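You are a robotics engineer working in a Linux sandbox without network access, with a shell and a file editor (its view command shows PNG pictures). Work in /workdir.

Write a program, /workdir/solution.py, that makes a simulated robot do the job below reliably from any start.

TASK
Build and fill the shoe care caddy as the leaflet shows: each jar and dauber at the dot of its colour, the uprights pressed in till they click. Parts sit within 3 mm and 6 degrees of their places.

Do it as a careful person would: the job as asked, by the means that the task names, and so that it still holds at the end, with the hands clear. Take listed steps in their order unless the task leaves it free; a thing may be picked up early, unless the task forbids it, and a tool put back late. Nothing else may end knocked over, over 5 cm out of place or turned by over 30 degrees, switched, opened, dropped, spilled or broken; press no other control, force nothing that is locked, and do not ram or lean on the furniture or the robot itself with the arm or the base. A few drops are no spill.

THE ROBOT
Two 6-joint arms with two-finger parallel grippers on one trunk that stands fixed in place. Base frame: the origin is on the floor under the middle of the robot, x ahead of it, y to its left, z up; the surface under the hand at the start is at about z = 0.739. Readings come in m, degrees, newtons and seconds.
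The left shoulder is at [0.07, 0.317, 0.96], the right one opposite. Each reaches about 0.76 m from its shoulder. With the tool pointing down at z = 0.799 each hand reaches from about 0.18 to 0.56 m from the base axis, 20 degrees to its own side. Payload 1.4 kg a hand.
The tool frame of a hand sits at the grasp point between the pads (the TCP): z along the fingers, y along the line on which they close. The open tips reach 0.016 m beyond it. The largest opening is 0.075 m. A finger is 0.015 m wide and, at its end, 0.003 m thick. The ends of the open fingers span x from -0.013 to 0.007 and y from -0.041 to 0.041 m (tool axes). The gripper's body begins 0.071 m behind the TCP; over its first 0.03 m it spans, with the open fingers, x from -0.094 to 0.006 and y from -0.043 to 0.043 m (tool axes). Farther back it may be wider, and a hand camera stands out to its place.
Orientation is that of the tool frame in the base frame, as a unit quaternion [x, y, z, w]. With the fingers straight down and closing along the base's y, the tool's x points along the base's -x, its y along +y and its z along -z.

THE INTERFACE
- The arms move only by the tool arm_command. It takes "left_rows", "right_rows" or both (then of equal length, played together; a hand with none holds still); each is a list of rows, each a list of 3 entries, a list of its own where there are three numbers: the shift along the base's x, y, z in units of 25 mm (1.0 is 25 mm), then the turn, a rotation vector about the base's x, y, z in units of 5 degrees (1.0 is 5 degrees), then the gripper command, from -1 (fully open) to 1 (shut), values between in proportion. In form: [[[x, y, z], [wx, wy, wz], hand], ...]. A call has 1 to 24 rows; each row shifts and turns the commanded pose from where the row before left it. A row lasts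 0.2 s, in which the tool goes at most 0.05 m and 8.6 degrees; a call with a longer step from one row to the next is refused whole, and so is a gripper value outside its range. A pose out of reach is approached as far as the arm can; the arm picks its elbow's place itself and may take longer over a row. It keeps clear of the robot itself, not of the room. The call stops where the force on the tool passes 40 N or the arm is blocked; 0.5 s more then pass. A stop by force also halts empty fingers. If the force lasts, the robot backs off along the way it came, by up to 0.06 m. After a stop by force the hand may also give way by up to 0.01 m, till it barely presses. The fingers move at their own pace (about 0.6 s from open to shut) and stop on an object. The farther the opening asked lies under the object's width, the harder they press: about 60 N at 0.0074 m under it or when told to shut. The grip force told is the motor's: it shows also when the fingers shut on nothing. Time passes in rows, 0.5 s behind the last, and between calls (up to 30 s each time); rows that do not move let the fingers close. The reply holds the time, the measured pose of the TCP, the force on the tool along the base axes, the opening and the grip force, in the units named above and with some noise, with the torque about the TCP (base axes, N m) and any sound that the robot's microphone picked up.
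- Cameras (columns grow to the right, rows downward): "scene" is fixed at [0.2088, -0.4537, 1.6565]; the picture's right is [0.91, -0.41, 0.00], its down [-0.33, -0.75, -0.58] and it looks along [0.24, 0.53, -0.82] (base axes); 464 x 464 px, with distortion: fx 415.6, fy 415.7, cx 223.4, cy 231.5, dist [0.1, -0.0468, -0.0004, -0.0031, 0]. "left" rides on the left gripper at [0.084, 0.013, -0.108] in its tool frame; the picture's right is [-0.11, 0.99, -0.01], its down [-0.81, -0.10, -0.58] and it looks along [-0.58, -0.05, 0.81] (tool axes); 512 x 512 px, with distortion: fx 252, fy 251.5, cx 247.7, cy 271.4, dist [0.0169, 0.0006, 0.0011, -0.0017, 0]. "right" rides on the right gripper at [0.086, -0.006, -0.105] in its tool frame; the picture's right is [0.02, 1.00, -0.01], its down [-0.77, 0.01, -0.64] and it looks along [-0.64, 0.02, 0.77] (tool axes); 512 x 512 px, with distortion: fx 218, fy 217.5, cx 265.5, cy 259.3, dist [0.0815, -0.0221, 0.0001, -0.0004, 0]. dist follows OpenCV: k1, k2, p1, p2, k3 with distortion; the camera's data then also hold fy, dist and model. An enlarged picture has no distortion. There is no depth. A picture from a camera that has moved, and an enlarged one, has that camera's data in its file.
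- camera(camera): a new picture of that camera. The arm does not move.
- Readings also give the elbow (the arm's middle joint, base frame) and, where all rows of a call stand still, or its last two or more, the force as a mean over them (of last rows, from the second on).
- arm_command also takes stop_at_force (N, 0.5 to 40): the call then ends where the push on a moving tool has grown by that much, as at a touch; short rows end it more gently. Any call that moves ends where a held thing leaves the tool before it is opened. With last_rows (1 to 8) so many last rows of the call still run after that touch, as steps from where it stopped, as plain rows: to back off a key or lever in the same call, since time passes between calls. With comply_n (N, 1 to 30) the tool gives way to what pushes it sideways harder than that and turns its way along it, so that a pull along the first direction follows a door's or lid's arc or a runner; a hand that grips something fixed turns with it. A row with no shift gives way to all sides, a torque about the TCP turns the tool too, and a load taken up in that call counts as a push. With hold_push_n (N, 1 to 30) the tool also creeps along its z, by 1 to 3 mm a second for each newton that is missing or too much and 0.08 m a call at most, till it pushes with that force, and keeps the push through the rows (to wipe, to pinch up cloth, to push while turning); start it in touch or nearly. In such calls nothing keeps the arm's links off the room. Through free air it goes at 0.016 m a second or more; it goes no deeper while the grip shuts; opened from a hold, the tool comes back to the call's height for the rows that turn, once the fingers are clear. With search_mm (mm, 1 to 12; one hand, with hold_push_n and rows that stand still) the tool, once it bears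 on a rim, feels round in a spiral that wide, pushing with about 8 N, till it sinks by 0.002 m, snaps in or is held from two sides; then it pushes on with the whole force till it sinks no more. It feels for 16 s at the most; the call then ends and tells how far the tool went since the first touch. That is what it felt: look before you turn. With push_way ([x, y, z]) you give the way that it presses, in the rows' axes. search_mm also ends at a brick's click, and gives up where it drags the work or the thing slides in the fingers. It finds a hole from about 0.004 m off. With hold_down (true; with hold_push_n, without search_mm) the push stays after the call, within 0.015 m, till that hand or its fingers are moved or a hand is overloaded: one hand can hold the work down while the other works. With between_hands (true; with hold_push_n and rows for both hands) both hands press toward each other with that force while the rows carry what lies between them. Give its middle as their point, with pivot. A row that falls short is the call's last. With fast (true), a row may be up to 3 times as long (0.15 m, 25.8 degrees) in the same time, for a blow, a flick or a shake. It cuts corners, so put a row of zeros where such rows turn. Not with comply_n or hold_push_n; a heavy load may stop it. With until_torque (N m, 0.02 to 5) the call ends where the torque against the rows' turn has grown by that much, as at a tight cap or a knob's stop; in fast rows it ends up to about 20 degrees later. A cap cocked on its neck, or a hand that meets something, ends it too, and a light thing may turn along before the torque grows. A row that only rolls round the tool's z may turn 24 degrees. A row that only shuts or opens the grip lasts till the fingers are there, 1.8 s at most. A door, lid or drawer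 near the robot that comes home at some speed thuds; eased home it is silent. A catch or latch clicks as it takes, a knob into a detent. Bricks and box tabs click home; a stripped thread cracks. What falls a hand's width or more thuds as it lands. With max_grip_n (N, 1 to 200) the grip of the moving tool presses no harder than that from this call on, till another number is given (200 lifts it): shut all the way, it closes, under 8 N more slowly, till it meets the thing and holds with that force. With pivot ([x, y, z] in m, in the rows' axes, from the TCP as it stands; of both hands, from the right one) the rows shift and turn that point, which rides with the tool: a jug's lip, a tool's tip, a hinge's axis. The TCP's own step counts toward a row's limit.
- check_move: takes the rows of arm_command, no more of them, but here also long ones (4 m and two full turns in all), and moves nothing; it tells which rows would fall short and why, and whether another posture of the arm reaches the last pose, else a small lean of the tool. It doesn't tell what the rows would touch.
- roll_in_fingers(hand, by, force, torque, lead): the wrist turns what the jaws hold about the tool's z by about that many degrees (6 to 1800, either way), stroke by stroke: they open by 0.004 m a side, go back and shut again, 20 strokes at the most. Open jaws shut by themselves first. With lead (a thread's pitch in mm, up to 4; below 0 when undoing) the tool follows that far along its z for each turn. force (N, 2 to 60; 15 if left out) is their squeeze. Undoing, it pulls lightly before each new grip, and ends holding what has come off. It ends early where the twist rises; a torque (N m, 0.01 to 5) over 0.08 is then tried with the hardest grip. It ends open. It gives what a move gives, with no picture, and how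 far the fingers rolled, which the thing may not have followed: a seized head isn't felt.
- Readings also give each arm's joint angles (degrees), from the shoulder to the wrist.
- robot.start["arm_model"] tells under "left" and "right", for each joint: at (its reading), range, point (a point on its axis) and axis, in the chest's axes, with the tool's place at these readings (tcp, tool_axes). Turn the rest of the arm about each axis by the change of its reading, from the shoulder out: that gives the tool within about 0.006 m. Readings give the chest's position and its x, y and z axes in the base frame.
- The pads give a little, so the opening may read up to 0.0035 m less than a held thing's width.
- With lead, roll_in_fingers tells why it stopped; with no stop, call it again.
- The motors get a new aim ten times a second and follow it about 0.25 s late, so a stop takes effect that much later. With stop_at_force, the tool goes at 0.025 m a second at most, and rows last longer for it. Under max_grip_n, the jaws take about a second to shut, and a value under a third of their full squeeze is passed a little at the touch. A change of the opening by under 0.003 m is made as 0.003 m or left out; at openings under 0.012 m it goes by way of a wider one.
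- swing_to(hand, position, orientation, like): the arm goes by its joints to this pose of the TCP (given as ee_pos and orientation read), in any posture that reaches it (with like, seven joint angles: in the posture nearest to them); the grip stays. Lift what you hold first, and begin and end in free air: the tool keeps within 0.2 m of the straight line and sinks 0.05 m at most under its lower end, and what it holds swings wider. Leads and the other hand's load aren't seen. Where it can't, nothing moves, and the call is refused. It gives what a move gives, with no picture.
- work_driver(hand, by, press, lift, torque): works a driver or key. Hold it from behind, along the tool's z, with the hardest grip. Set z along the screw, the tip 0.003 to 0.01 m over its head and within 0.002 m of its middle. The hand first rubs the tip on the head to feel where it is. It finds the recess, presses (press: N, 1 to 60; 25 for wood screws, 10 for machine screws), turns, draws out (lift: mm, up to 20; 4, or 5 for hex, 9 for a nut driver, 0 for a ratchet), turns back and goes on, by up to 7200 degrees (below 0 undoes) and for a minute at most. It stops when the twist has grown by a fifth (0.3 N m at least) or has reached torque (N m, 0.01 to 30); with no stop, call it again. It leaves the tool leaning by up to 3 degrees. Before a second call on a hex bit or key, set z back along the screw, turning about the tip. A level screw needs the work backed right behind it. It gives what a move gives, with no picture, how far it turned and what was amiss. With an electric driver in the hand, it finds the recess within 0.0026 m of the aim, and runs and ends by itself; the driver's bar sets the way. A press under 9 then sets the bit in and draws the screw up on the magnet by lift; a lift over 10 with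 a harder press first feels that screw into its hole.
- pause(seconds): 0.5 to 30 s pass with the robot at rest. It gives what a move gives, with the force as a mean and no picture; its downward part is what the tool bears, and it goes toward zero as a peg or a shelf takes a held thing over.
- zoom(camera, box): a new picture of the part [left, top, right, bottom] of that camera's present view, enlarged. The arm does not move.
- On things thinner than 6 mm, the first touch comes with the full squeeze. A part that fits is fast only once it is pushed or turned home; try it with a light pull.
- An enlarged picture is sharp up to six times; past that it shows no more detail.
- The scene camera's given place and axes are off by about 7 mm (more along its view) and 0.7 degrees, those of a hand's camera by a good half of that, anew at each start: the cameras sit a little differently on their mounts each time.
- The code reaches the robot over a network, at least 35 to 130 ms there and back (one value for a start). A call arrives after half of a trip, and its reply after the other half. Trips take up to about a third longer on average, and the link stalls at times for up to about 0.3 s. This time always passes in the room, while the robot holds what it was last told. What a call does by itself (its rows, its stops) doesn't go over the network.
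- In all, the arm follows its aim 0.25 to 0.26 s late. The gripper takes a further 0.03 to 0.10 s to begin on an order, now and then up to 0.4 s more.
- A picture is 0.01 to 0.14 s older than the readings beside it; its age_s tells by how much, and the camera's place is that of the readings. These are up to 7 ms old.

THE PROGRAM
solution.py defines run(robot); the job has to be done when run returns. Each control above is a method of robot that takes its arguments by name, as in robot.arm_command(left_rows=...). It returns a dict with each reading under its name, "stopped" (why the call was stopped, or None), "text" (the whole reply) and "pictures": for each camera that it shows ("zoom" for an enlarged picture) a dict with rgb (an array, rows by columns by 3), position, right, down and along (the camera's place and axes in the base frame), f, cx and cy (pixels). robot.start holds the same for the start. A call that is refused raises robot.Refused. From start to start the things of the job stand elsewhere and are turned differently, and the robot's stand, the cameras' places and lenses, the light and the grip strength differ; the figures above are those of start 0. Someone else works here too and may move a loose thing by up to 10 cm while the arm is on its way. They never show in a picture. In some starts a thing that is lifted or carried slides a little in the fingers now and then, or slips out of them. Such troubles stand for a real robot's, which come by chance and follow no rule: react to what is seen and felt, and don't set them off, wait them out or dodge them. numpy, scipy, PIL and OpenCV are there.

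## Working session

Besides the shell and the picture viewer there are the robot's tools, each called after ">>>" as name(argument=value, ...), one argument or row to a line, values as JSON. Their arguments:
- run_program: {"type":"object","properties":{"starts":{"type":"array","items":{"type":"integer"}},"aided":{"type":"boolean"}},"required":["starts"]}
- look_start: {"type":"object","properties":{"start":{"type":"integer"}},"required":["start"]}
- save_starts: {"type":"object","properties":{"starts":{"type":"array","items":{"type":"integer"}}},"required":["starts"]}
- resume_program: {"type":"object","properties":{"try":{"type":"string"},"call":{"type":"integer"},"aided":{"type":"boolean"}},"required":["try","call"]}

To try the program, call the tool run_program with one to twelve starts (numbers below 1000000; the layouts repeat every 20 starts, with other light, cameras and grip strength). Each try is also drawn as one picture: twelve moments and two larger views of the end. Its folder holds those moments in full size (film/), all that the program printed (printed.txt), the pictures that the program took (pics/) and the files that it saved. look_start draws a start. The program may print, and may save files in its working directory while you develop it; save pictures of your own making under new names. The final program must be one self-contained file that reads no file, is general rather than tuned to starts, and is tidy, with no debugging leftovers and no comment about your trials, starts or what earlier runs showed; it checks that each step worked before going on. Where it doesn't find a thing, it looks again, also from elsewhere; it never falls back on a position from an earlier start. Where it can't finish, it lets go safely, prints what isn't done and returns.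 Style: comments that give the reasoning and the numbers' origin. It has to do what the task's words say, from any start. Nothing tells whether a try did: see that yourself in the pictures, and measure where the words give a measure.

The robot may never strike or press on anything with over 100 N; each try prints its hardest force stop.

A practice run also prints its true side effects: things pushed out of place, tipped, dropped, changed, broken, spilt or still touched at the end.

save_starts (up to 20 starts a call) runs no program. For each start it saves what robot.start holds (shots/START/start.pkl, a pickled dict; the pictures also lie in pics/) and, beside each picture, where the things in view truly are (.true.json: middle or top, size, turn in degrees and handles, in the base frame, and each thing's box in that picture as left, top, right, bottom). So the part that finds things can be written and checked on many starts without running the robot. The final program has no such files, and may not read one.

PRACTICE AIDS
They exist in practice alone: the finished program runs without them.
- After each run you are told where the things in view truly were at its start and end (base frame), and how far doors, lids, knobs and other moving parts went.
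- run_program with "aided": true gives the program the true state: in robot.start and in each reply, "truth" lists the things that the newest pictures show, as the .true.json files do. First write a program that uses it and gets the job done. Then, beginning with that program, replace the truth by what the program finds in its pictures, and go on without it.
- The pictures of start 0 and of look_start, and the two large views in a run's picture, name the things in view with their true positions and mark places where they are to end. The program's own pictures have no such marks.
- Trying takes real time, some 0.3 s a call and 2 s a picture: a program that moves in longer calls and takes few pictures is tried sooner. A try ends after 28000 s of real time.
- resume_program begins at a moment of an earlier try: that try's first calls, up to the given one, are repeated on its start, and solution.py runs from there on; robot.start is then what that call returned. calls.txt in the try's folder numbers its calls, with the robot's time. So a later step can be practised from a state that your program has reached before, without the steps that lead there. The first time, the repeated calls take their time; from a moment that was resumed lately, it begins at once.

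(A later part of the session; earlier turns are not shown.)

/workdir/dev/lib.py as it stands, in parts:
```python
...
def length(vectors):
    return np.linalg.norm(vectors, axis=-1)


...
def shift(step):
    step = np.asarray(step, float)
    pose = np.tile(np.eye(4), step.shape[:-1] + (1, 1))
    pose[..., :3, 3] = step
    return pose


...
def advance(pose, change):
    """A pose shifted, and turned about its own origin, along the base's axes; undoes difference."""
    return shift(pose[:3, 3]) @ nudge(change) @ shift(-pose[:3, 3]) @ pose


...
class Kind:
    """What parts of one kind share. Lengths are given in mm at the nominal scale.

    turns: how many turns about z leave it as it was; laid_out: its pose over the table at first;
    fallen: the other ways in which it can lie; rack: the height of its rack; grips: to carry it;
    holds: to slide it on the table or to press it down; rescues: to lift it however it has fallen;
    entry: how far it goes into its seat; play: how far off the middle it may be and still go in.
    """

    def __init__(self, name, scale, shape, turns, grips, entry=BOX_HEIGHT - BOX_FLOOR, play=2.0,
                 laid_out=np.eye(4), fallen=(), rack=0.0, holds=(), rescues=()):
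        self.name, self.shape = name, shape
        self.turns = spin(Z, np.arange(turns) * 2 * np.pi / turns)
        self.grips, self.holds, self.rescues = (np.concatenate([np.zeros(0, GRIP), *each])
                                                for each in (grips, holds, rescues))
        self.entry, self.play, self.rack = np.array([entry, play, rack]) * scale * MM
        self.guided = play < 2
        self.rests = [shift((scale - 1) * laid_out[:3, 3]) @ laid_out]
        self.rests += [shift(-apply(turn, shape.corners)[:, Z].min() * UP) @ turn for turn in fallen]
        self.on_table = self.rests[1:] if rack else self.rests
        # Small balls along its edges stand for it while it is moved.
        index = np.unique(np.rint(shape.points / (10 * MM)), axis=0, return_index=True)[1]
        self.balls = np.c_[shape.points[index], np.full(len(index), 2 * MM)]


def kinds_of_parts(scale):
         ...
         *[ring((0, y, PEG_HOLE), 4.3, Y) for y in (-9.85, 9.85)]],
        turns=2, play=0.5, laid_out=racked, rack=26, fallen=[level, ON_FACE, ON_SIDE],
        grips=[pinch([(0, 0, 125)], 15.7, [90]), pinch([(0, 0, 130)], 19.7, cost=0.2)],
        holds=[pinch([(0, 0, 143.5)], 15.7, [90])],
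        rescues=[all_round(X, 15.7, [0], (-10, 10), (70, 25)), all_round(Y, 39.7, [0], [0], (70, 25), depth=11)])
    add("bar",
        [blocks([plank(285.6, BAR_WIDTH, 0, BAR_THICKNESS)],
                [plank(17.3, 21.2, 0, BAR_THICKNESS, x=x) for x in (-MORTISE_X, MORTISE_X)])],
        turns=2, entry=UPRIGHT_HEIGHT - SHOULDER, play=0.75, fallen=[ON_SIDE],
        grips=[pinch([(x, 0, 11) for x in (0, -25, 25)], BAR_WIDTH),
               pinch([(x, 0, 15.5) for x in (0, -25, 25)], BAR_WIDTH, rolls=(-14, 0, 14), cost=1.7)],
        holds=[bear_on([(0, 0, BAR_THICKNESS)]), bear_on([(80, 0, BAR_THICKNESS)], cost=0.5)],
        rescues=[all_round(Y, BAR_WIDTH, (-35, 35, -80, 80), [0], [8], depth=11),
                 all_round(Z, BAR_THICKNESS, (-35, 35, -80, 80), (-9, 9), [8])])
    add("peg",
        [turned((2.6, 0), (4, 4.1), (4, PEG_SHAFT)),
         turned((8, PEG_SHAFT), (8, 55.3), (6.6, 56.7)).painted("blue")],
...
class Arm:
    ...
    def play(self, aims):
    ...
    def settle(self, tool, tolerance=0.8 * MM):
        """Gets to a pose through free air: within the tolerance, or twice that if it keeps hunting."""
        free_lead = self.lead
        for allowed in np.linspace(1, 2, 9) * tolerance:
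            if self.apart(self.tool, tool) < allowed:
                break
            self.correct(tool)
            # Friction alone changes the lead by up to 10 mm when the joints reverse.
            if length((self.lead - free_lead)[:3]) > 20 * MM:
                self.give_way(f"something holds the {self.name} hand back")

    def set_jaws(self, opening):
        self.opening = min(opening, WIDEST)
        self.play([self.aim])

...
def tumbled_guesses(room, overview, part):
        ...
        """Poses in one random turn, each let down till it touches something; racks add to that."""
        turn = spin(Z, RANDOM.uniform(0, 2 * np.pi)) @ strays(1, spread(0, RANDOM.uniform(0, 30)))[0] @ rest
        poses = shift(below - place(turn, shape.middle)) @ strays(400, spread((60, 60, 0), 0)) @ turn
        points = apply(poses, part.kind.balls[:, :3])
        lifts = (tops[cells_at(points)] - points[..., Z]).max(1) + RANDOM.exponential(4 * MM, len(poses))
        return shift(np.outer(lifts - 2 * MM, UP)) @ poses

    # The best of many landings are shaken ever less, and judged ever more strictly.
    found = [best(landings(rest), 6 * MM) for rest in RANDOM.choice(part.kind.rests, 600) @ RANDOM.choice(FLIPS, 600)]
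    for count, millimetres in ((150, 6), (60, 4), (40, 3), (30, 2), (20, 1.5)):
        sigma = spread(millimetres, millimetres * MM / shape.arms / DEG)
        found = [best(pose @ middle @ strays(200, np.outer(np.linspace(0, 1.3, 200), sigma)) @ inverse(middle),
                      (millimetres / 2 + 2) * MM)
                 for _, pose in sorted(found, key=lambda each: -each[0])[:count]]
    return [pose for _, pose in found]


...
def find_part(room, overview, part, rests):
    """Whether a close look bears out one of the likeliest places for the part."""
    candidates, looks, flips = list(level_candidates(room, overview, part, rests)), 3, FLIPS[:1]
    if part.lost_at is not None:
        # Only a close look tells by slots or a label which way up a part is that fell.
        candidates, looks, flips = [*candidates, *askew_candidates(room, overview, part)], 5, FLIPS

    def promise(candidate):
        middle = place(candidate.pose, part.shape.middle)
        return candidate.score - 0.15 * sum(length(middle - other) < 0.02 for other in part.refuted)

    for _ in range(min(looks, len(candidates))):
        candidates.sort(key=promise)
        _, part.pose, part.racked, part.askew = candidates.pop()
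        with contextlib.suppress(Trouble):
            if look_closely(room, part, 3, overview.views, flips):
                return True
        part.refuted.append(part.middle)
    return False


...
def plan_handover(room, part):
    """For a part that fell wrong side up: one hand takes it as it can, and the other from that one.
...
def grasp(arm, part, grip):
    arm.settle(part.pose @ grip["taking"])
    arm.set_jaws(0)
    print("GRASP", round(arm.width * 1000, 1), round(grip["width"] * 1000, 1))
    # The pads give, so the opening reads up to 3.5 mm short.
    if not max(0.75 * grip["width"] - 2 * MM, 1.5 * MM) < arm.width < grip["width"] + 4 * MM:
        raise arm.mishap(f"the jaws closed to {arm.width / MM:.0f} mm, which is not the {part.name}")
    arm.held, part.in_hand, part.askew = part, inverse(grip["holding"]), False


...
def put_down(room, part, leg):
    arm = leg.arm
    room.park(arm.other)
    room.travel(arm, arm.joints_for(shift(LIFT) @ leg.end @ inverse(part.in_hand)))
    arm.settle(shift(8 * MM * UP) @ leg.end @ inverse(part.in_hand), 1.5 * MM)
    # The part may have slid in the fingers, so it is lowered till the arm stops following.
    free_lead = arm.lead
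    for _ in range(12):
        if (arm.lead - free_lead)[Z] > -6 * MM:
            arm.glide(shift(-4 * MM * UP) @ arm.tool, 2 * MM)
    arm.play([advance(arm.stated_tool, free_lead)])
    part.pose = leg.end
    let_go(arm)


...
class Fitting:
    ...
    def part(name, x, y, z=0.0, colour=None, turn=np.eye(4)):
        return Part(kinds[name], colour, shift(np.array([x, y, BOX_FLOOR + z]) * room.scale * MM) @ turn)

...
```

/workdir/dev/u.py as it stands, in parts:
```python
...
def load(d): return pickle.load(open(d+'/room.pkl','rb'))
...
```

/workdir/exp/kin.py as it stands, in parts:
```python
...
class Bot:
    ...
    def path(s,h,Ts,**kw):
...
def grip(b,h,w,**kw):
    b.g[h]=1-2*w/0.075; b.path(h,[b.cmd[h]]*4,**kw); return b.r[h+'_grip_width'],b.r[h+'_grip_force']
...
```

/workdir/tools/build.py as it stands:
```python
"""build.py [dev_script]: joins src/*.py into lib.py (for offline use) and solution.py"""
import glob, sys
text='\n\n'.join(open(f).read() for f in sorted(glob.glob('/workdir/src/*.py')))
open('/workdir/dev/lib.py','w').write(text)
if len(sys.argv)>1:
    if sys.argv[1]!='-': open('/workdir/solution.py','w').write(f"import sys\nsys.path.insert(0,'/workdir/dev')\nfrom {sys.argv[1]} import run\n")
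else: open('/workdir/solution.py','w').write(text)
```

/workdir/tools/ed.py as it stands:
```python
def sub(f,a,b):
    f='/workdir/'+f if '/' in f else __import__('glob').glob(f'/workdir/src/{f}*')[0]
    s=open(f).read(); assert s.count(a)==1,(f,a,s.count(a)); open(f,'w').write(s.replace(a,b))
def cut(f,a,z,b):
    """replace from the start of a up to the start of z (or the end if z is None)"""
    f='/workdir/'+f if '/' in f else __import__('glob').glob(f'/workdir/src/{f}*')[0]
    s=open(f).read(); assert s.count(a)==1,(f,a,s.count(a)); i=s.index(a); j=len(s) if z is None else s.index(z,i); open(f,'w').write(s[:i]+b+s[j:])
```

```bash
cd /workdir; cat src/65_plan.py
```

```text
# ------------------------------------------------------------------------------------------------
# Planning: which hand takes a part, and how. Costs have no unit; 1 is about what a tool that leans
# by 45 degrees costs, and what cannot be done costs infinity.
# ------------------------------------------------------------------------------------------------
BACKED_OFF = shift(-45 * MM * UP)           # along the tool, before a grip and after it
LIFT = 45 * MM * UP                         # clears the deepest rack with room to spare
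HOVER = 20 * MM                             # over its seat, where a carried part arrives
LEAVING_GAP = 3 * MM                        # between each open jaw and a part in the box
REGRIP_COST = 3.0

Leg = collections.namedtuple("Leg", "arm grip start end")


def opening_for(grips, in_box):
    return grips["width"] + 2 * LEAVING_GAP if in_box else grips["opening"]


def posture_costs(room, arm, tools, openings, but=None):
    """What it costs to pass through all the tool poses along the first axis.

    Obstacles count only if a list of those things that do not count is given.
    """
    joints = arm.joints_for(tools)
    spare = arm.room(joints).min(0)
    lean = np.arccos(np.clip(-tools[0, ..., Z, Z], -1, 1))
    costs = np.where(spare > 2 * DEG, 6 * DEG / np.maximum(spare, DEG) + (lean / (45 * DEG)) ** 2, np.inf)
    costs += 3 * arm.shunned(joints).max(0)
    within = np.isfinite(costs)
    if but is not None and within.any():
        parked = arm.other.balls(arm.other.mirrored(PARKED), 0)[FINGER_COUNT:]
        openings = np.broadcast_to(openings, joints.shape[:-1])
        gaps = np.full(within.sum(), 0.05)
        # In batches, to spare memory, and each stage only for those postures that passed the last.
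        for postures, widths in zip(joints[:, within], openings[:, within]):
            left = np.flatnonzero(gaps > MM)
            for batch in np.split(left, range(500, len(left), 500)):
                gaps[batch] = np.minimum(gaps[batch], room.clearance(arm, postures[batch], widths[batch], parked, but))
        costs[within] += np.where(gaps > MM, 4 * MM / np.maximum(gaps, MM), np.inf)
    return costs


class Stop:
    """A pose at which a part is taken or left, with the cost of that for each arm and each grip."""

    def __init__(self, room, part, grips, pose, lift, but=None, in_box=False, stage="holding"):
        self.poses = pose @ part.kind.turns
        tools = self.poses[:, None] @ grips[stage]
        tools = np.stack([tools, shift(lift) @ tools, tools, tools @ BACKED_OFF])
        openings = np.repeat([grips["width"], opening_for(grips, in_box)], 2, 0)[:, None]
        costs = np.array([posture_costs(room, arm, tools, openings, but) for arm in room.arms])
        self.costs, self.best_turn = costs.min(1), costs.argmin(1)

    def pose_for(self, choice):
        """Of the poses that look alike, the one that suits this arm and grip best."""
        return self.poses[self.best_turn[choice]]


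def way_out(room, part, pose):
    """The step that frees a part: back the way it came if it is in its seat, else up."""
    seat = room.box.pose @ part.goal
    return seat[:3, :3] @ LIFT if length(pose[:3, 3] - seat[:3, 3]) < part.kind.entry + 5 * MM else LIFT


def taking_stop(room, part, pose, but=None):
    return Stop(room, part, part.kind.grips, pose, way_out(room, part, pose), but, part.box, "taking")


def seat_stop(room, part, grips, box_pose, but=None):
    seat = box_pose @ part.goal
    return Stop(room, part, grips, seat, seat[:3, Z] * (part.kind.entry + HOVER), but, True)


def present_grip(arm):
    return np.array([(*[inverse(arm.held.in_hand)] * 2, arm.width, arm.width + 10 * MM, 0)], GRIP)


def grip_costs(room, part, grips, first_ball=FINGER_COUNT):
    """The grips' own costs for each arm; the hand's balls from the given one on must keep off the part."""
    own = [Thing(part.name, part.shape, np.eye(4))]
    hands = [arm.hand_balls(grips["width"] + 12 * MM)[:, first_ball:] for arm in room.arms]
    gaps = np.array([gap_to_things(carry_balls(grips["taking"], hand), own) for hand in hands])
    return np.where(gaps > 4 * MM, grips["cost"], np.inf)


def cheapest(costs):
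    return np.unravel_index(np.argmin(costs), costs.shape)


def free_space(room, but):
    """How far each map cell is from the nearest thing, clutter or edge of the table; negative in them."""
    free = room.bare & ~footprints(room.things(but) + [room.stand], 0)
    return (ndimage.distance_transform_edt(free) - ndimage.distance_transform_edt(~free)) * CELL


def space_round(space, part, poses):
    return space[cells_at(apply(poses, part.kind.balls[:, :3]))].min(-1)


def free_poses(room, part, rest, margin):
    """Random poses on the table between the arms that leave this margin round the part."""
    x, y, yaw = RANDOM.uniform((0.18, -0.45, -np.pi), (0.6, 0.45, np.pi), (12000, 3)).T
    centred = shift(place(rest, part.shape.middle) * (-1, -1, 0)) @ rest
    poses = shift(np.c_[x, y, np.full(len(x), room.table)]) @ spin(Z, yaw) @ centred
    return poses[space_round(free_space(room, [part]), part, poses) > margin]


def plan_carry(room, part, holder=None, but=()):
    """The cost of getting a part into its seat, and the first leg of the way.

    The leg ends at the seat (None) if one grip does it all. Else it ends on the table, where the
    part can be taken anew, by either hand.
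    """
    grips, but = part.kind.grips, [part, *but]
    if holder:
        grips = np.append(grips, present_grip(holder))
    own = grip_costs(room, part, grips)
    if holder:
        own[:, -1] = np.inf
        taking = np.full(own.shape, np.inf)
        taking[room.arms.index(holder), -1] = 0
    else:
        start = taking_stop(room, part, part.pose, but)
        taking = start.costs + own
    seating = seat_stop(room, part, grips, room.box.pose, but).costs
    options = [(taking + seating, None)]
    if np.isfinite(taking.min()) and (taking + seating).min() > taking.min() + seating.min() + REGRIP_COST:
        spots = [Stop(room, part, grips, pose, LIFT, but)
                 for pose in free_poses(room, part, part.kind.on_table[0], 25 * MM)[:80]]
        # Work back from the seat: first with one stop on the table, then with two.
        for _ in range(2):
            onward = [spot.costs + REGRIP_COST + (spot.costs + own + seating).min() for spot in spots]
            seating = np.min([seating, *onward], 0)
        options += [(taking + costs, spot) for costs, spot in zip(onward, spots)]
    costs, spot = min(options, key=lambda option: option[0].min())
    choice = cheapest(costs)
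    return costs[choice], Leg(room.arms[choice[0]], grips[choice[1]],
                              None if holder else start.pose_for(choice), spot and spot.pose_for(choice))


def plan_meeting(room, part, pairs):
    """The cost and the two legs of the best handover with one of these pairs of legs, each with its cost.

    The legs come with their ends given in the part's own frame.
    """
    # Poses at random between the shoulders, so high that the part clears all that is on the table.
    count, height = 80000, room.table + TALLEST + part.shape.radius
    poses = (shift(RANDOM.uniform((0.28, -0.18, height), (0.52, 0.18, height + 0.12), (count, 3)))
             @ strays(count, spread(0, 100)) @ shift(-part.shape.middle))
    chosen = RANDOM.integers(len(pairs), size=count)
    costs, *sides = zip(*pairs)
    costs = np.array(costs)[chosen]
    for legs in sides:
        tools = poses @ np.array([leg.end @ leg.grip["taking"] for leg in legs])[chosen]
        # Nothing has to fit there, so half of the postures' cost counts.
        costs += posture_costs(room, legs[0].arm, np.stack([tools, tools @ BACKED_OFF]), 0) / 2
    for index in np.argsort(costs)[:np.isfinite(costs).sum()]:
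        legs = [leg._replace(end=poses[index] @ leg.end) for leg in pairs[chosen[index]][1:]]
        stages = [leg.arm.joints_for(leg.end @ leg.grip["taking"] @ [np.eye(4), BACKED_OFF]) for leg in legs]
        balls = [leg.arm.balls(joints[0], leg.grip["width"] + 8 * MM) for leg, joints in zip(legs, stages)]
        if all(room.clearance(leg.arm, joints, leg.grip["width"] + 8 * MM, other, [part]).min() > 0
               for leg, joints, other in zip(legs, stages, balls[::-1])):
            return costs[index], legs
    return np.inf, None


def plan_handover(room, part):
    """For a part that fell wrong side up: one hand takes it as it can, and the other from that one.

    Returns the two legs, or None.
    """
    rescues, grips = part.kind.rescues, part.kind.grips
    start = Stop(room, part, rescues, part.pose, LIFT, [part])
    giving = start.costs + grip_costs(room, part, rescues, 0)
    # A hand that does not reach the seat will do if it can stand the part on the table.
    seating = seat_stop(room, part, grips, room.box.pose, [part]).costs
    standing = np.where(grips["holding"][:, Z, Z] < -np.cos(25 * DEG), seating.min() + 2 * REGRIP_COST, np.inf)
    taking = np.minimum(seating, standing) + grip_costs(room, part, grips)
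    options = [(np.inf, None)]
    for giver, taker in ((0, 1), (1, 0)):
        pairs = []
        gives, takes = (np.flatnonzero(costs < costs.min() + 8) for costs in (giving[giver], taking[taker]))
        for first, second in RANDOM.choice(grid(gives, takes).astype(int), 4000 * bool(len(gives) * len(takes))):
            legs = (Leg(room.arms[giver], rescues[first], start.pose_for((giver, first)), np.eye(4)),
                    Leg(room.arms[taker], grips[second], None, RANDOM.choice(part.kind.turns)))
            if gap_between(*(carry_balls(leg.end @ leg.grip["taking"], leg.arm.hand_balls(leg.grip["width"] + 8 * MM))
                             for leg in legs)) > ARMS_APART:
                pairs.append((giving[giver, first] + taking[taker, second], *legs))
        if pairs:
            options.append(plan_meeting(room, part, pairs))
    print("HANDOVER", *[round(each[0], 1) for each in options[1:]], giving.min(1).round(1))
    return min(options, key=lambda option: option[0])[1]


def slide_path(start, end):
    """Poses along a straight slide on the table, no more than 10 mm and 4 degrees apart."""
    change = difference(start, end)
    shares = np.linspace(0, 1, int(max(length(change[:2]) / 0.01, abs(change[5]) / (4 * DEG))) + 2)
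    return (shift(start[:3, 3] + shares[:, None] * change[:3] * (1, 1, 0)) @ spin(Z, shares * change[5])
            @ shift(-start[:3, 3]) @ start)


def lane_is_free(space, part, start, end):
    """The lane has to be 10 mm wider than the part, or no tighter than where it starts."""
    margins = space_round(space, part, slide_path(start, end))
    return margins.min() > min(margins[0] - 2 * CELL, 10 * MM)


def hold_costs(room, part, holds, poses, but):
    """What it costs each arm to keep each hold through these poses of the part."""
    tools = np.array(poses)[:, None] @ holds["taking"]
    tools = np.vstack([tools, tools[::max(len(tools) - 1, 1)] @ BACKED_OFF])
    return holds["cost"] + [posture_costs(room, arm, tools, holds["opening"], but) + (np.inf if arm.held else 0)
                            for arm in room.arms]


def holds_at(room, part, pose, but):
    """The 400 best holds on a part in this pose, in all its turns that look alike."""
    holds = part.kind.holds[np.isfinite(grip_costs(room, part, part.kind.holds)).all(0)]
    turned_holds = np.tile(holds, len(part.kind.turns))
    turned_holds["taking"] = (part.kind.turns[:, None] @ holds["taking"]).reshape(-1, 4, 4)
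    return turned_holds[np.argsort(hold_costs(room, part, turned_holds, [pose], but).min(0))[:400]]


def tips_on(pose, holds):
    return (pose @ holds["taking"] @ shift(TIP * MM * UP))[..., :3, 3]


def trailing_turn(part, pose, tips, steps):
    """How far a long part swings round, like a trailer, when fingertips on its top draw it along.

    Friction against turning acts, on average, a quarter of its length from its middle.
    """
    levers = (tips - place(pose, part.shape.middle)) * (1, 1, 0)
    rate = length(levers) / (length(levers) ** 2 + (part.shape.size[X] / 4) ** 2)
    angle = np.arctan2(np.cross(levers, steps)[..., Z], (levers * steps).sum(-1))
    return angle - 2 * np.arctan(np.tan(angle / 2) * np.exp(-rate * length(steps)))


def slide_leg(room, part, holds, start, end, but):
    """The cost of a slide with the best arm and hold for it, and that leg."""
    path, tips = slide_path(start, end), tips_on(start, holds)
    costs = hold_costs(room, part, holds, path[np.linspace(0, len(path) - 1, 6).astype(int)], but)
    misses = trailing_turn(part, start, tips, tips_on(end, holds) - tips) - difference(start, end)[5]
    costs[:, (holds["width"] == 0) & (np.abs(misses) > 3 * DEG)] = np.inf
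    choice = cheapest(costs)
    return costs[choice], Leg(room.arms[choice[0]], holds[choice[1]], start, end)


def plan_draw(room, part):
    """The first of one or two slides that bring a far part within easy reach, or None."""
    grips, but = part.kind.grips, [part]
    seating = seat_stop(room, part, grips, room.box.pose, but).costs + grip_costs(room, part, grips)
    seating = np.minimum(seating, seating.min() + REGRIP_COST)

    def cost_of(way, but=None):
        # The part may fall short by a fifth, and it strays on the way, so each 0.15 m counts as 1.
        there, short = [(taking_stop(room, part, end, but).costs + seating).min()
                        for end in (way[-1], shift(0.2 * (way[-2] - way[-1])[:3, 3]) @ way[-1])]
        return np.clip(short, there, there + 4) + len(way) + length(np.diff(way, axis=0)[:, :3, 3]).sum() / 0.15

    def onward(way, count):
        steps = RANDOM.uniform(-0.25, (0.03, 0.25, 0), (count, 3)) * RANDOM.uniform(0.4, 1, (count, 1)) * (1, 1, 0)
        chosen = RANDOM.choice(holds, count)
        tips = tips_on(way[-1], chosen)
        turns = np.where(chosen["width"] > 0, RANDOM.normal(size=count) * 20 * DEG,
                         trailing_turn(part, way[-1], tips, steps))
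        ends = shift(tips + steps) @ spin(Z, turns) @ shift(-tips) @ way[-1]
        return [[*way, end] for end in ends[length(steps) > 0.025] if lane_is_free(space, part, way[-1], end)]

    space, present_cost = free_space(room, but), cost_of([part.pose, part.pose], but)
    holds = holds_at(room, part, part.pose, but)
    straight = onward([part.pose], 500)
    halfway = (way for way in straight[:80] if slide_leg(room, part, holds, *way, but)[0] < np.inf)
    for ways in (straight, (bent for way in itertools.islice(halfway, 30) for bent in onward(way, 60))):
        options = ((cost_of(way, but), *slide_leg(room, part, holds, *way[:2], but))
                   for way in sorted(ways, key=cost_of)[:60])
        # A slide may be clumsy, as nothing has to fit; a quarter of its cost counts.
        options = ((after + slide / 4, leg) for after, slide, leg in options if after + slide < np.inf)
        cost, leg = min(itertools.islice(options, 15), key=lambda option: option[0], default=(np.inf, None))
        if cost + 1.5 < present_cost:
            return leg
        if present_cost < 7:
            break
    return None


def plan_clearing(room, part):
    """An upright that stands under the arm's way to a far part, and a leg that takes it elsewhere."""
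    uprights = [each for each in room.things() if each.kind.name == "upright" and not each.done]
    but = [part, *uprights]
    cost, reach = slide_leg(room, part, holds_at(room, part, part.pose, but), part.pose, part.pose, but)
    balls = reach.arm.balls(reach.arm.joints_for(part.pose @ reach.grip["taking"]), WIDEST)
    upright = min(uprights, key=lambda each: gap_to_things(balls, [each]), default=None)
    if np.isinf(cost) or not upright or gap_to_things(balls, [upright]) > 0.04:
        return None
    # Held by its broad faces, it is put down square in the direction in which it topples easily.
    grips = upright.kind.grips[upright.kind.grips["width"] == upright.kind.grips["width"].min()]
    start = Stop(room, upright, grips, upright.pose, LIFT, [upright])
    poses = free_poses(room, upright, np.eye(4), 30 * MM)
    away = np.minimum(space_round(free_space(room, [upright]), upright, poses),
                      length(poses[:, None, :2, 3] - balls[:, :2]).min(1) - 0.08)
    for pose in poses[np.argsort(-away)[:200]]:
        spot = Stop(room, upright, grips, pose, LIFT, [upright])
        choice = cheapest(start.costs + spot.costs)
        if spot.costs[choice] < 3 and start.costs[choice] < np.inf:
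            return upright, Leg(room.arms[choice[0]], grips[choice[1]], start.pose_for(choice), spot.pose_for(choice))
    return None


def plan_box_move(room):
    """One or two slides that bring the box to where the parts go in with the least trouble."""
    box, space = room.box, free_space(room, [room.box])
    takings = {}
    for part in room.parts:
        if part.pose is not None and not part.done:
            costs = taking_stop(room, part, part.pose, [part, box]).costs
            # A part that is out of reach now will be drawn near, and can then be taken in any way.
            takings[part] = (np.minimum(costs - costs.min(), REGRIP_COST) if costs.min() < np.inf else 0
                             ) + grip_costs(room, part, part.kind.grips)

    def work(pose, but=None):
        return sum(min((costs + seat_stop(room, part, part.kind.grips, pose, but).costs).min(), 50)
                   for part, costs in takings.items())

    poses = free_poses(room, box, np.eye(4), 15 * MM)
    margins = space_round(space, box, poses)
    roomy = [pose for pose in poses[np.argsort(-margins)[:300]] if lane_is_free(space, box, box.pose, pose)]
    stretch = np.maximum(*[length(poses[:, :3, 3] - arm.shoulder) for arm in room.arms])
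    ends = poses[np.argsort(stretch)[:120]]
    # All are sifted by reach alone; the best ones then count the stand and the clutter too.
    ends, kit = sorted(ends, key=work)[:40], room.things()
    costs, present_cost = np.array([work(end, kit) for end in ends]), work(box.pose, kit)
    print("BOX", len(poses), round(present_cost, 1), np.sort(costs)[:2].round(1))
    for index in np.argsort(costs)[:np.sum(costs < present_cost - 3)]:
        for halts in [[], *([pose] for pose in roomy[:60])]:
            way = list(itertools.pairwise([box.pose, *halts, ends[index]]))
            if lane_is_free(space, box, *way[-1]):
                prices, legs = zip(*[slide_leg(room, box, holds_at(room, box, start, [box]), start, end, [box])
                                     for start, end in way])
                if max(prices) < 5:
                    return legs
    return []
```

```bash
cd /workdir; grep -n "racked" src/*.py | cut -c1-170; python - <<'E'
import pickle,glob,numpy as np
np.set_printoptions(precision=0,suppress=True,linewidth=200)
A=[]
for d in sorted(glob.glob('runs/03[2-9]*')+glob.glob('runs/040*')):
    try: M=pickle.load(open(d+'/moves.pkl','rb'))
    except: continue
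    for arm in ('left','right'):
        m=[x for x in M if x[1]==arm]
        for a,b in zip(m,m[1:]):
            if b[2]==1 and a[8]-b[8]>.003 and not b[7] and np.allclose(a[3],b[3],atol=1e-6) or (b[6] is not None and a[7] is None and b[7] is None and b[0] in(379,) and '040_start62' in d):
                A.append((a[6][2],np.linalg.norm(b[6]),d[5:],a[0],round(b[8]*1000)))
A.sort(reverse=True); print(len(A)); print(*A[:14],sep='\n'); print(np.percentile([a[0] for a in A],[50,90,99]))
E
```

```text
src/25_kit.py:117:    level, racked = np.eye(4), shift(RACK_FLOOR * MM * UP)
src/25_kit.py:136:        turns=2, play=0.8, laid_out=racked, rack=15, fallen=[level, ON_SIDE],
src/25_kit.py:143:        turns=1, play=0.75, laid_out=racked, rack=15, fallen=[level, ON_FACE],
src/25_kit.py:169:        turns=24, play=0.8, laid_out=racked, rack=26, fallen=[on_head],
src/25_kit.py:174:        turns=2, play=0.5, laid_out=racked, rack=26, fallen=[level, ON_FACE, ON_SIDE],
src/50_room.py:39:        self.racked = True          # still as it was laid out
src/60_find.py:21:Candidate = collections.namedtuple("Candidate", "score pose racked askew")
src/60_find.py:136:        floor = self.room.table + part.kind.rack * part.racked
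src/60_find.py:217:        sights = [Sight(view, part.shape, camera, [link], hiding, room.table + part.kind.rack * part.racked + MM)
src/60_find.py:310:    racked = [part for part in room.things() if part.racked and part.kind.rack]
src/60_find.py:312:    bare = ndimage.binary_closing(bare | footprints(room.things(racked), 15 * MM), iterations=3)
src/60_find.py:315:    away = ~footprints(room.things(racked), 0.07) | footprints(racked, 0)
src/60_find.py:319:    for part in sorted(racked, key=lambda part: part.kind.rack):
src/60_find.py:361:    if edges > FOUND and part.kind.name == "short divider" and part.racked and slot_evidence(room, part, views) < 0:
src/60_find.py:369:        part.racked, part.askew = rest is part.kind.rests[0], False
src/60_find.py:379:            rackless = part.racked and part.kind.rack and part.lost_at is not None and not room.racks[cells_at(part.middle)]
src/60_find.py:382:                yield Candidate(colour + edges - 0.5 * length(part.middle - room.box.middle), part.pose, part.racked, False)
src/60_find.py:452:    part.racked, part.askew = False, True
src/60_find.py:474:        _, part.pose, part.racked, part.askew = candidates.pop()
src/70_handle.py:49:    part.racked = False
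src/80_job.py:71:    elif cost > 15 and not (holder or part.racked) and (legs := plan_handover(room, part)):
349
(15.5, np.float64(2.6095976701399777), '040_start62', 377, 40)
(6.7, np.float64(5.005996404313531), '040_start65', 564, 22)
(4.1, np.float64(2.8653097563788803), '036_start61', 442, 26)
(3.4, np.float64(2.027313493271329), '040_start65', 1084, 14)
(3.4, np.float64(1.0677078252031311), '040_start62', 1409, 15)
(2.0, np.float64(2.0663978319771825), '040_start65', 825, 37)
(1.9, np.float64(2.2494443758403984), '040_start65', 906, 34)
(1.8, np.float64(1.1357816691600546), '033_start49', 227, 4)
(1.7, np.float64(1.8867962264113207), '036_start61', 849, 49)
(1.7, np.float64(1.7916472867168918), '033_start47', 912, 36)
(1.7, np.float64(0.9899494936611666), '033_start42', 1091, 15)
(1.6, np.float64(2.130727575266252), '040_start65', 1251, 14)
(1.5, np.float64(2.824889378365107), '032_start39', 1037, 15)
(1.5, np.float64(1.03440804327886), '036_start61', 212, 26)
[0. 1. 3.]
```

```bash
cd /workdir; cat > tmp/e.py <<'E'
import sys; sys.path.insert(0,'tools')
from ed import *
sub('70','''    arm.settle(part.pose @ grip["taking"])
    arm.set_jaws(0)
''','''    free_lead = arm.lead
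    arm.settle(part.pose @ grip["taking"])
    # Fingertips that bear on the table jam as they close. In free air the force reads under 7 N here.
    if arm.wrench[0, Z] > 8:
        arm.play([shift(1.5 * MM * UP) @ advance(arm.stated_tool, free_lead)])
    arm.set_jaws(0)
''')
sub('40','''            # Friction alone changes the lead by up to 10 mm when the joints reverse.
            if length((self.lead - free_lead)[:3]) > 20 * MM:''','''            # When the joints reverse, friction alone may change the lead by 20 mm, or read as 7 N.
            if length((self.lead - free_lead)[:3]) > 20 * MM and length(self.wrench[0]) > 9:''')
sub('25','''    entry: how far it goes into its seat; play: how far off the middle it may be and still go in.
''','''    entry: how far it goes into its seat; play: how far off the middle it may be and still go in;
    flips: the half turns after which it looks different.
''')
sub('25','''holds=(), rescues=()):
        self.name, self.shape = name, shape''','''holds=(), rescues=(), flips=FLIPS):
        self.name, self.shape, self.flips = name, shape, flips''')
sub('25','play=0.75, fallen=[ON_SIDE],','play=0.75, fallen=[ON_SIDE], flips=FLIPS[:1],')
sub('60','RANDOM.choice(FLIPS, 600)','RANDOM.choice(part.kind.flips, 600)')
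sub('60','''part)], 5, FLIPS''','''part)], 5, part.kind.flips''')
sub('50','''        self.racked = True          # still as it was laid out''','''        self.racked = False         # standing in its rack''')
sub('60','if part.racked and part.kind.rack]','if part.racked]')
sub('60','part.racked, part.askew = rest is part.kind.rests[0], False','part.racked, part.askew = part.kind.rack > 0 and rest is part.kind.rests[0], False')
sub('60','rackless = part.racked and part.kind.rack and','rackless = part.racked and')
sub('80','''    elif cost > 15 and not (holder or part.racked) and (legs := plan_handover(room, part)):''','''    elif cost > 8 and not (holder or part.racked) and (legs := plan_handover(room, part, cost)):''')
sub('65','''def plan_handover(room, part):''','''def plan_handover(room, part, direct_cost):''')
sub('65','''    Returns the two legs, or None.
''','''    Returns the two legs, or None if that is no better than to carry it.
''')
sub('65','''    options = [(np.inf, None)]
    for giver''','''    options = [(direct_cost - REGRIP_COST, None)]
    for giver''')
E
python tmp/e.py; cat src/50_room.py
```

```text
# ------------------------------------------------------------------------------------------------
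# What is known of the room, and how the arms get through it.
# ------------------------------------------------------------------------------------------------
CELL = 2 * MM                               # of the maps of the table
MAP_ORIGIN = np.array([-0.05, -0.85])       # the maps cover what the arms reach ahead of the robot
MAP_CELLS = (480, 850)
TALLEST = 0.19                              # an upright in its stand, and 25 mm to spare
ARMS_APART = 22 * MM                        # the robot refuses to bring them within 16 mm
PARKED = (10, -12, 13, 77, 0, 0)            # hand high and drawn in, in front of its shoulder
# Free of walls before anything is seen: the robot's own stand and the space between its hands.
FREE_AT_FIRST = np.array([(x, side * y) for side in (-1, 1)
                          for x, y in ((-0.25, 0.44), (0.16, 0.44), (0.36, 0.36), (0.54, 0.2))])


class Thing:
    def __init__(self, name, shape, pose=None):
        self.name, self.shape, self.pose = name, shape, pose

    @property
    def middle(self):
        return place(self.pose, self.shape.middle)

    @property
    def corners(self):
        return apply(self.pose, self.shape.corners)

    def distance(self, points):
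        return self.shape.distances(apply(inverse(self.pose), points)).min(-1)


class Part(Thing):
    """A part of the kit. Once it is in the box, it moves with the box."""

    def __init__(self, kind, colour=None, goal=None):
        self.box = None
        super().__init__(f"{colour} {kind.name}" if colour else kind.name, kind.shape)
        self.kind, self.colour = kind, colour
        self.goal = goal            # its place in the box's frame
        self.racked = False         # standing in its rack
        self.askew = False          # not level on the table, so it may be tilted in any way
        self.lost_at = None         # its last pose before it went missing
        self.refuted = []           # the places where it seemed to be and was not
        self.mates = []             # the parts that it goes onto or into
        self.done = False
        self.click_force = 0        # the push at which an upright's catch took
        self.in_hand = None         # its pose in the tool's frame while it is held

    @property
    def pose(self):
        return self.box.pose @ self.local if self.box else self.local

    @pose.setter
    def pose(self, pose):
        self.local = inverse(self.box.pose) @ pose if self.box else pose

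    def tie_to(self, box):
        self.box, self.pose = box, self.pose

    def lose(self, last_pose):
        self.box, self.pose, self.done, self.lost_at = None, None, False, last_pose


def cells_at(points):
    """Indices into the maps of the table."""
    index = np.clip(np.rint((points[..., :2] - MAP_ORIGIN) / CELL), 0, np.array(MAP_CELLS) - 1)
    return tuple(np.moveaxis(index.astype(int), -1, 0))


def fill_cells(cells, points, value):
    """Fills the outline of the points on a map."""
    outline = np.rint((points[:, 1::-1] - MAP_ORIGIN[::-1]) / CELL).astype(np.int32)
    cv2.fillConvexPoly(cells, cv2.convexHull(outline), value)


def line_through(start, end):
    """An edge of an outline that runs anticlockwise: its outward normal and its offset."""
    outward = unit(end - start)[::-1] * (1, -1)
    return np.r_[outward, -start @ outward]


def beyond(edges, points):
    """How far each point is outside a convex outline on the table; negative inside."""
    return (points[..., :2] @ edges[:, :2].T + edges[:, 2]).max(-1)


def gap_between(balls, others):
    """The narrowest gap between each set of balls and one other set."""
    centres = balls[..., :3].astype(np.float32)
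    squares = ((centres ** 2).sum(-1)[..., None] + (others[:, :3] ** 2).sum(-1).astype(np.float32)
               - 2 * centres @ others[:, :3].T.astype(np.float32))
    return ((np.sqrt(np.maximum(squares, 0)) - others[:, 3].astype(np.float32)).min(-1)
            - balls[..., 3]).min(-1)


def gap_to_things(balls, things, plenty=0.05):
    """The narrowest gap between each set of balls and the things, if it is less than plenty."""
    gaps = np.full(balls.shape[:-1], plenty)
    for thing in things:
        near = length(balls[..., :3] - thing.middle) - balls[..., 3] < thing.shape.radius + plenty
        near &= balls[..., Z] - balls[..., 3] < thing.corners[:, Z].max() + plenty
        gaps[near] = np.minimum(gaps[near], thing.distance(balls[near][:, :3]) - balls[near][:, 3])
    return gaps.min(-1)


class Room:
    def __init__(self, robot):
        self.catches = Catches()
        self.arms = left, right = Arm(robot, "left", self.catches), Arm(robot, "right", self.catches)
        left.other, right.other = right, left
        self.table = 0.739          # as the robot's description has it, till it is measured
        self.scale = 1.0
        self.box = Thing("box", box_shape(self.scale))
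        self.parts = []
        self.walls = self.table_edges = ConvexHull(FREE_AT_FIRST).equations
        self.sides = []                                 # each fit of a wall: its match and its ends
        self.clutter = np.full(MAP_CELLS, TALLEST)      # heights of what is not a part of the kit
        self.racks = np.zeros(MAP_CELLS)                # heights of the racks that parts stood in
        self.bare = np.zeros(MAP_CELLS, bool)           # where the table is known to be empty
        # The robot's platform, its column, its mast and the feet of its arms, from pictures of the robot.
        self.stand = Thing("stand", Shape(1, blocks([
            (-90, 158, -433, 433, 800, 862), (-90, 90, -90, 90, 600, 800), (-75, 30, -45, 45, 862, 1700),
            (5, 125, 235, 365, 862, 990), (5, 125, -365, -235, 862, 990)])), np.eye(4))

    def things(self, but=()):
        """The box and the parts that rest at a known place."""
        held = [arm.held for arm in self.arms]
        return [thing for thing in [self.box, *self.parts]
                if thing.pose is not None and thing not in held and thing not in but]

    def gap_to_room(self, balls, small=8 * MM):
        """Gap to the table, the walls and the clutter.

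        Fingertips work right beside the parts, closer than the clutter is mapped, so low clutter
        does not count for their small balls, and they may graze the table. Nor do the 3 mm count by
        which the walls are put too near.
        """
        clutter, fine = self.clutter[cells_at(balls)], balls[..., 3] < small
        above = balls[..., Z] - self.table - clutter * (~fine | (clutter > 0.07)) + 2 * MM * fine
        return (np.minimum(above, 3 * MM * fine - beyond(self.walls, balls)) - balls[..., 3]).min(-1)

    def clearance(self, arm, joints, width, other=None, but=()):
        """The narrowest gap round the arm in each posture; other is the other arm's balls."""
        balls = arm.balls(joints, width)
        hand, upper_arm = balls[..., :HAND_COUNT, :], balls[..., HAND_COUNT:HAND_COUNT + 5, :]
        if other is None:
            other = arm.other.present_balls()
        camera = hand[..., -1:, :]
        folded = (length(camera[..., :3] - upper_arm[..., :3]) - camera[..., 3] - upper_arm[..., 3])
        # The robot keeps the hand, where it believes that to be, 16 mm off its stand. The links are
        # flat, so their balls may reach 20 mm into it.
        believed = carry_balls(arm.stated(joints), arm.hand_balls(0)[FINGER_COUNT // 2:])
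        itself = np.minimum.reduce([gap_between(balls, other) - ARMS_APART, folded.min(-1) - 15 * MM,
                                    gap_to_things(believed, [self.stand], 0.09) - 16 * MM,
                                    gap_to_things(hand, [self.stand], 0.09) - 8 * MM,
                                    gap_to_things(balls[..., HAND_COUNT + 3:, :], [self.stand]) + 20 * MM])
        return np.minimum.reduce([self.gap_to_room(balls), gap_to_things(balls, self.things(but)),
                                  itself])

    def route_clearance(self, arm, joints):
        """Like clearance, with what the hand holds."""
        gaps = self.clearance(arm, joints, arm.width if arm.held else max(arm.width, arm.opening))
        if arm.held:
            load = arm.load_balls(joints)
            gaps = np.minimum.reduce([
                gaps, self.gap_to_room(load, 0), gap_to_things(load, self.things() + [self.stand]),
                gap_between(load, arm.other.present_balls())])
        return gaps

    def route(self, arm, goal):
        """Postures that lead to the goal: straight if that is clear, else by way of others."""
        ends = np.array([arm.joints, goal])
        at_ends = self.route_clearance(arm, ends) - 2 * MM
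        tools = arm.frames(ends)[-1]

        def is_clear(postures, caution=1.0):
            steps = joint_steps(postures, 2.5 * DEG)
            away = length(arm.frames(steps)[-1][:, None, :3, 3] - tools[:, :3, 3])
            # The arm trails its aim and cuts corners: 18 mm, less only where it sets out or arrives.
            needed = np.minimum((at_ends + 0.1 * away).min(1), 18 * MM)
            return (self.route_clearance(arm, steps) > needed - (1 - caution) * np.abs(needed)).all()

        if is_clear(ends):
            return [goal]
        # A detour rises from both ends, draws in by leaning the upper arm back, and strays at random.
        for caution, wildness in itertools.product((1, 0.6), np.linspace(0.1, 1.5, 200)):
            rise, draw_in = RANDOM.uniform(0, min(1, 3 * wildness), (2, 3, 1))
            turns = (draw_in * (0, -25, 8, 10, 0, 0)
                     + RANDOM.normal(size=(3, 6)) * wildness * np.array([[4], [15], [4]]))
            detour = np.linspace(*arm.joints_for(shift(0.14 * rise[:2] * UP) @ tools), 3) + turns * DEG
            detour = np.clip(detour, JOINT_LOW + 4 * DEG, JOINT_HIGH - 4 * DEG)
            if is_clear([arm.joints, *detour, goal], caution):
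                return [*detour, goal]
        raise NoWay(f"there is no clear way for the {arm.name} arm")

    def travel(self, arm, goal):
        if np.abs(goal - arm.joints).max() > 1.5 * DEG:
            arm.sweep(self.route(arm, goal))

    def travel_to_best(self, arm, postures, worth):
        """Goes to the posture of most worth that there is a way to."""
        for goal in postures[np.argsort(-worth / (1 + 3 * arm.shunned(postures)))[:6]]:
            with contextlib.suppress(NoWay):
                return self.travel(arm, goal)
        raise NoWay(f"there is no place for the {arm.name} hand to look from")

    def park(self, arm):
        try:
            self.travel(arm, arm.mirrored(PARKED))
        except NoWay:
            for each in (arm.other, arm):
                self.travel(each, each.mirrored(PARKED))

    def free_arms(self):
        return [arm for arm in self.arms if not arm.held]
```

```bash
cd /workdir; echo 'dict()' > dev/cfg.txt; python tools/build.py drv; cat solution.py; df -h . | tail -1; du -sh runs
```

```text
import sys
sys.path.insert(0,'/workdir/dev')
from drv import run
/dev/vda        252G   15G   67G  19% /
14G	runs
```

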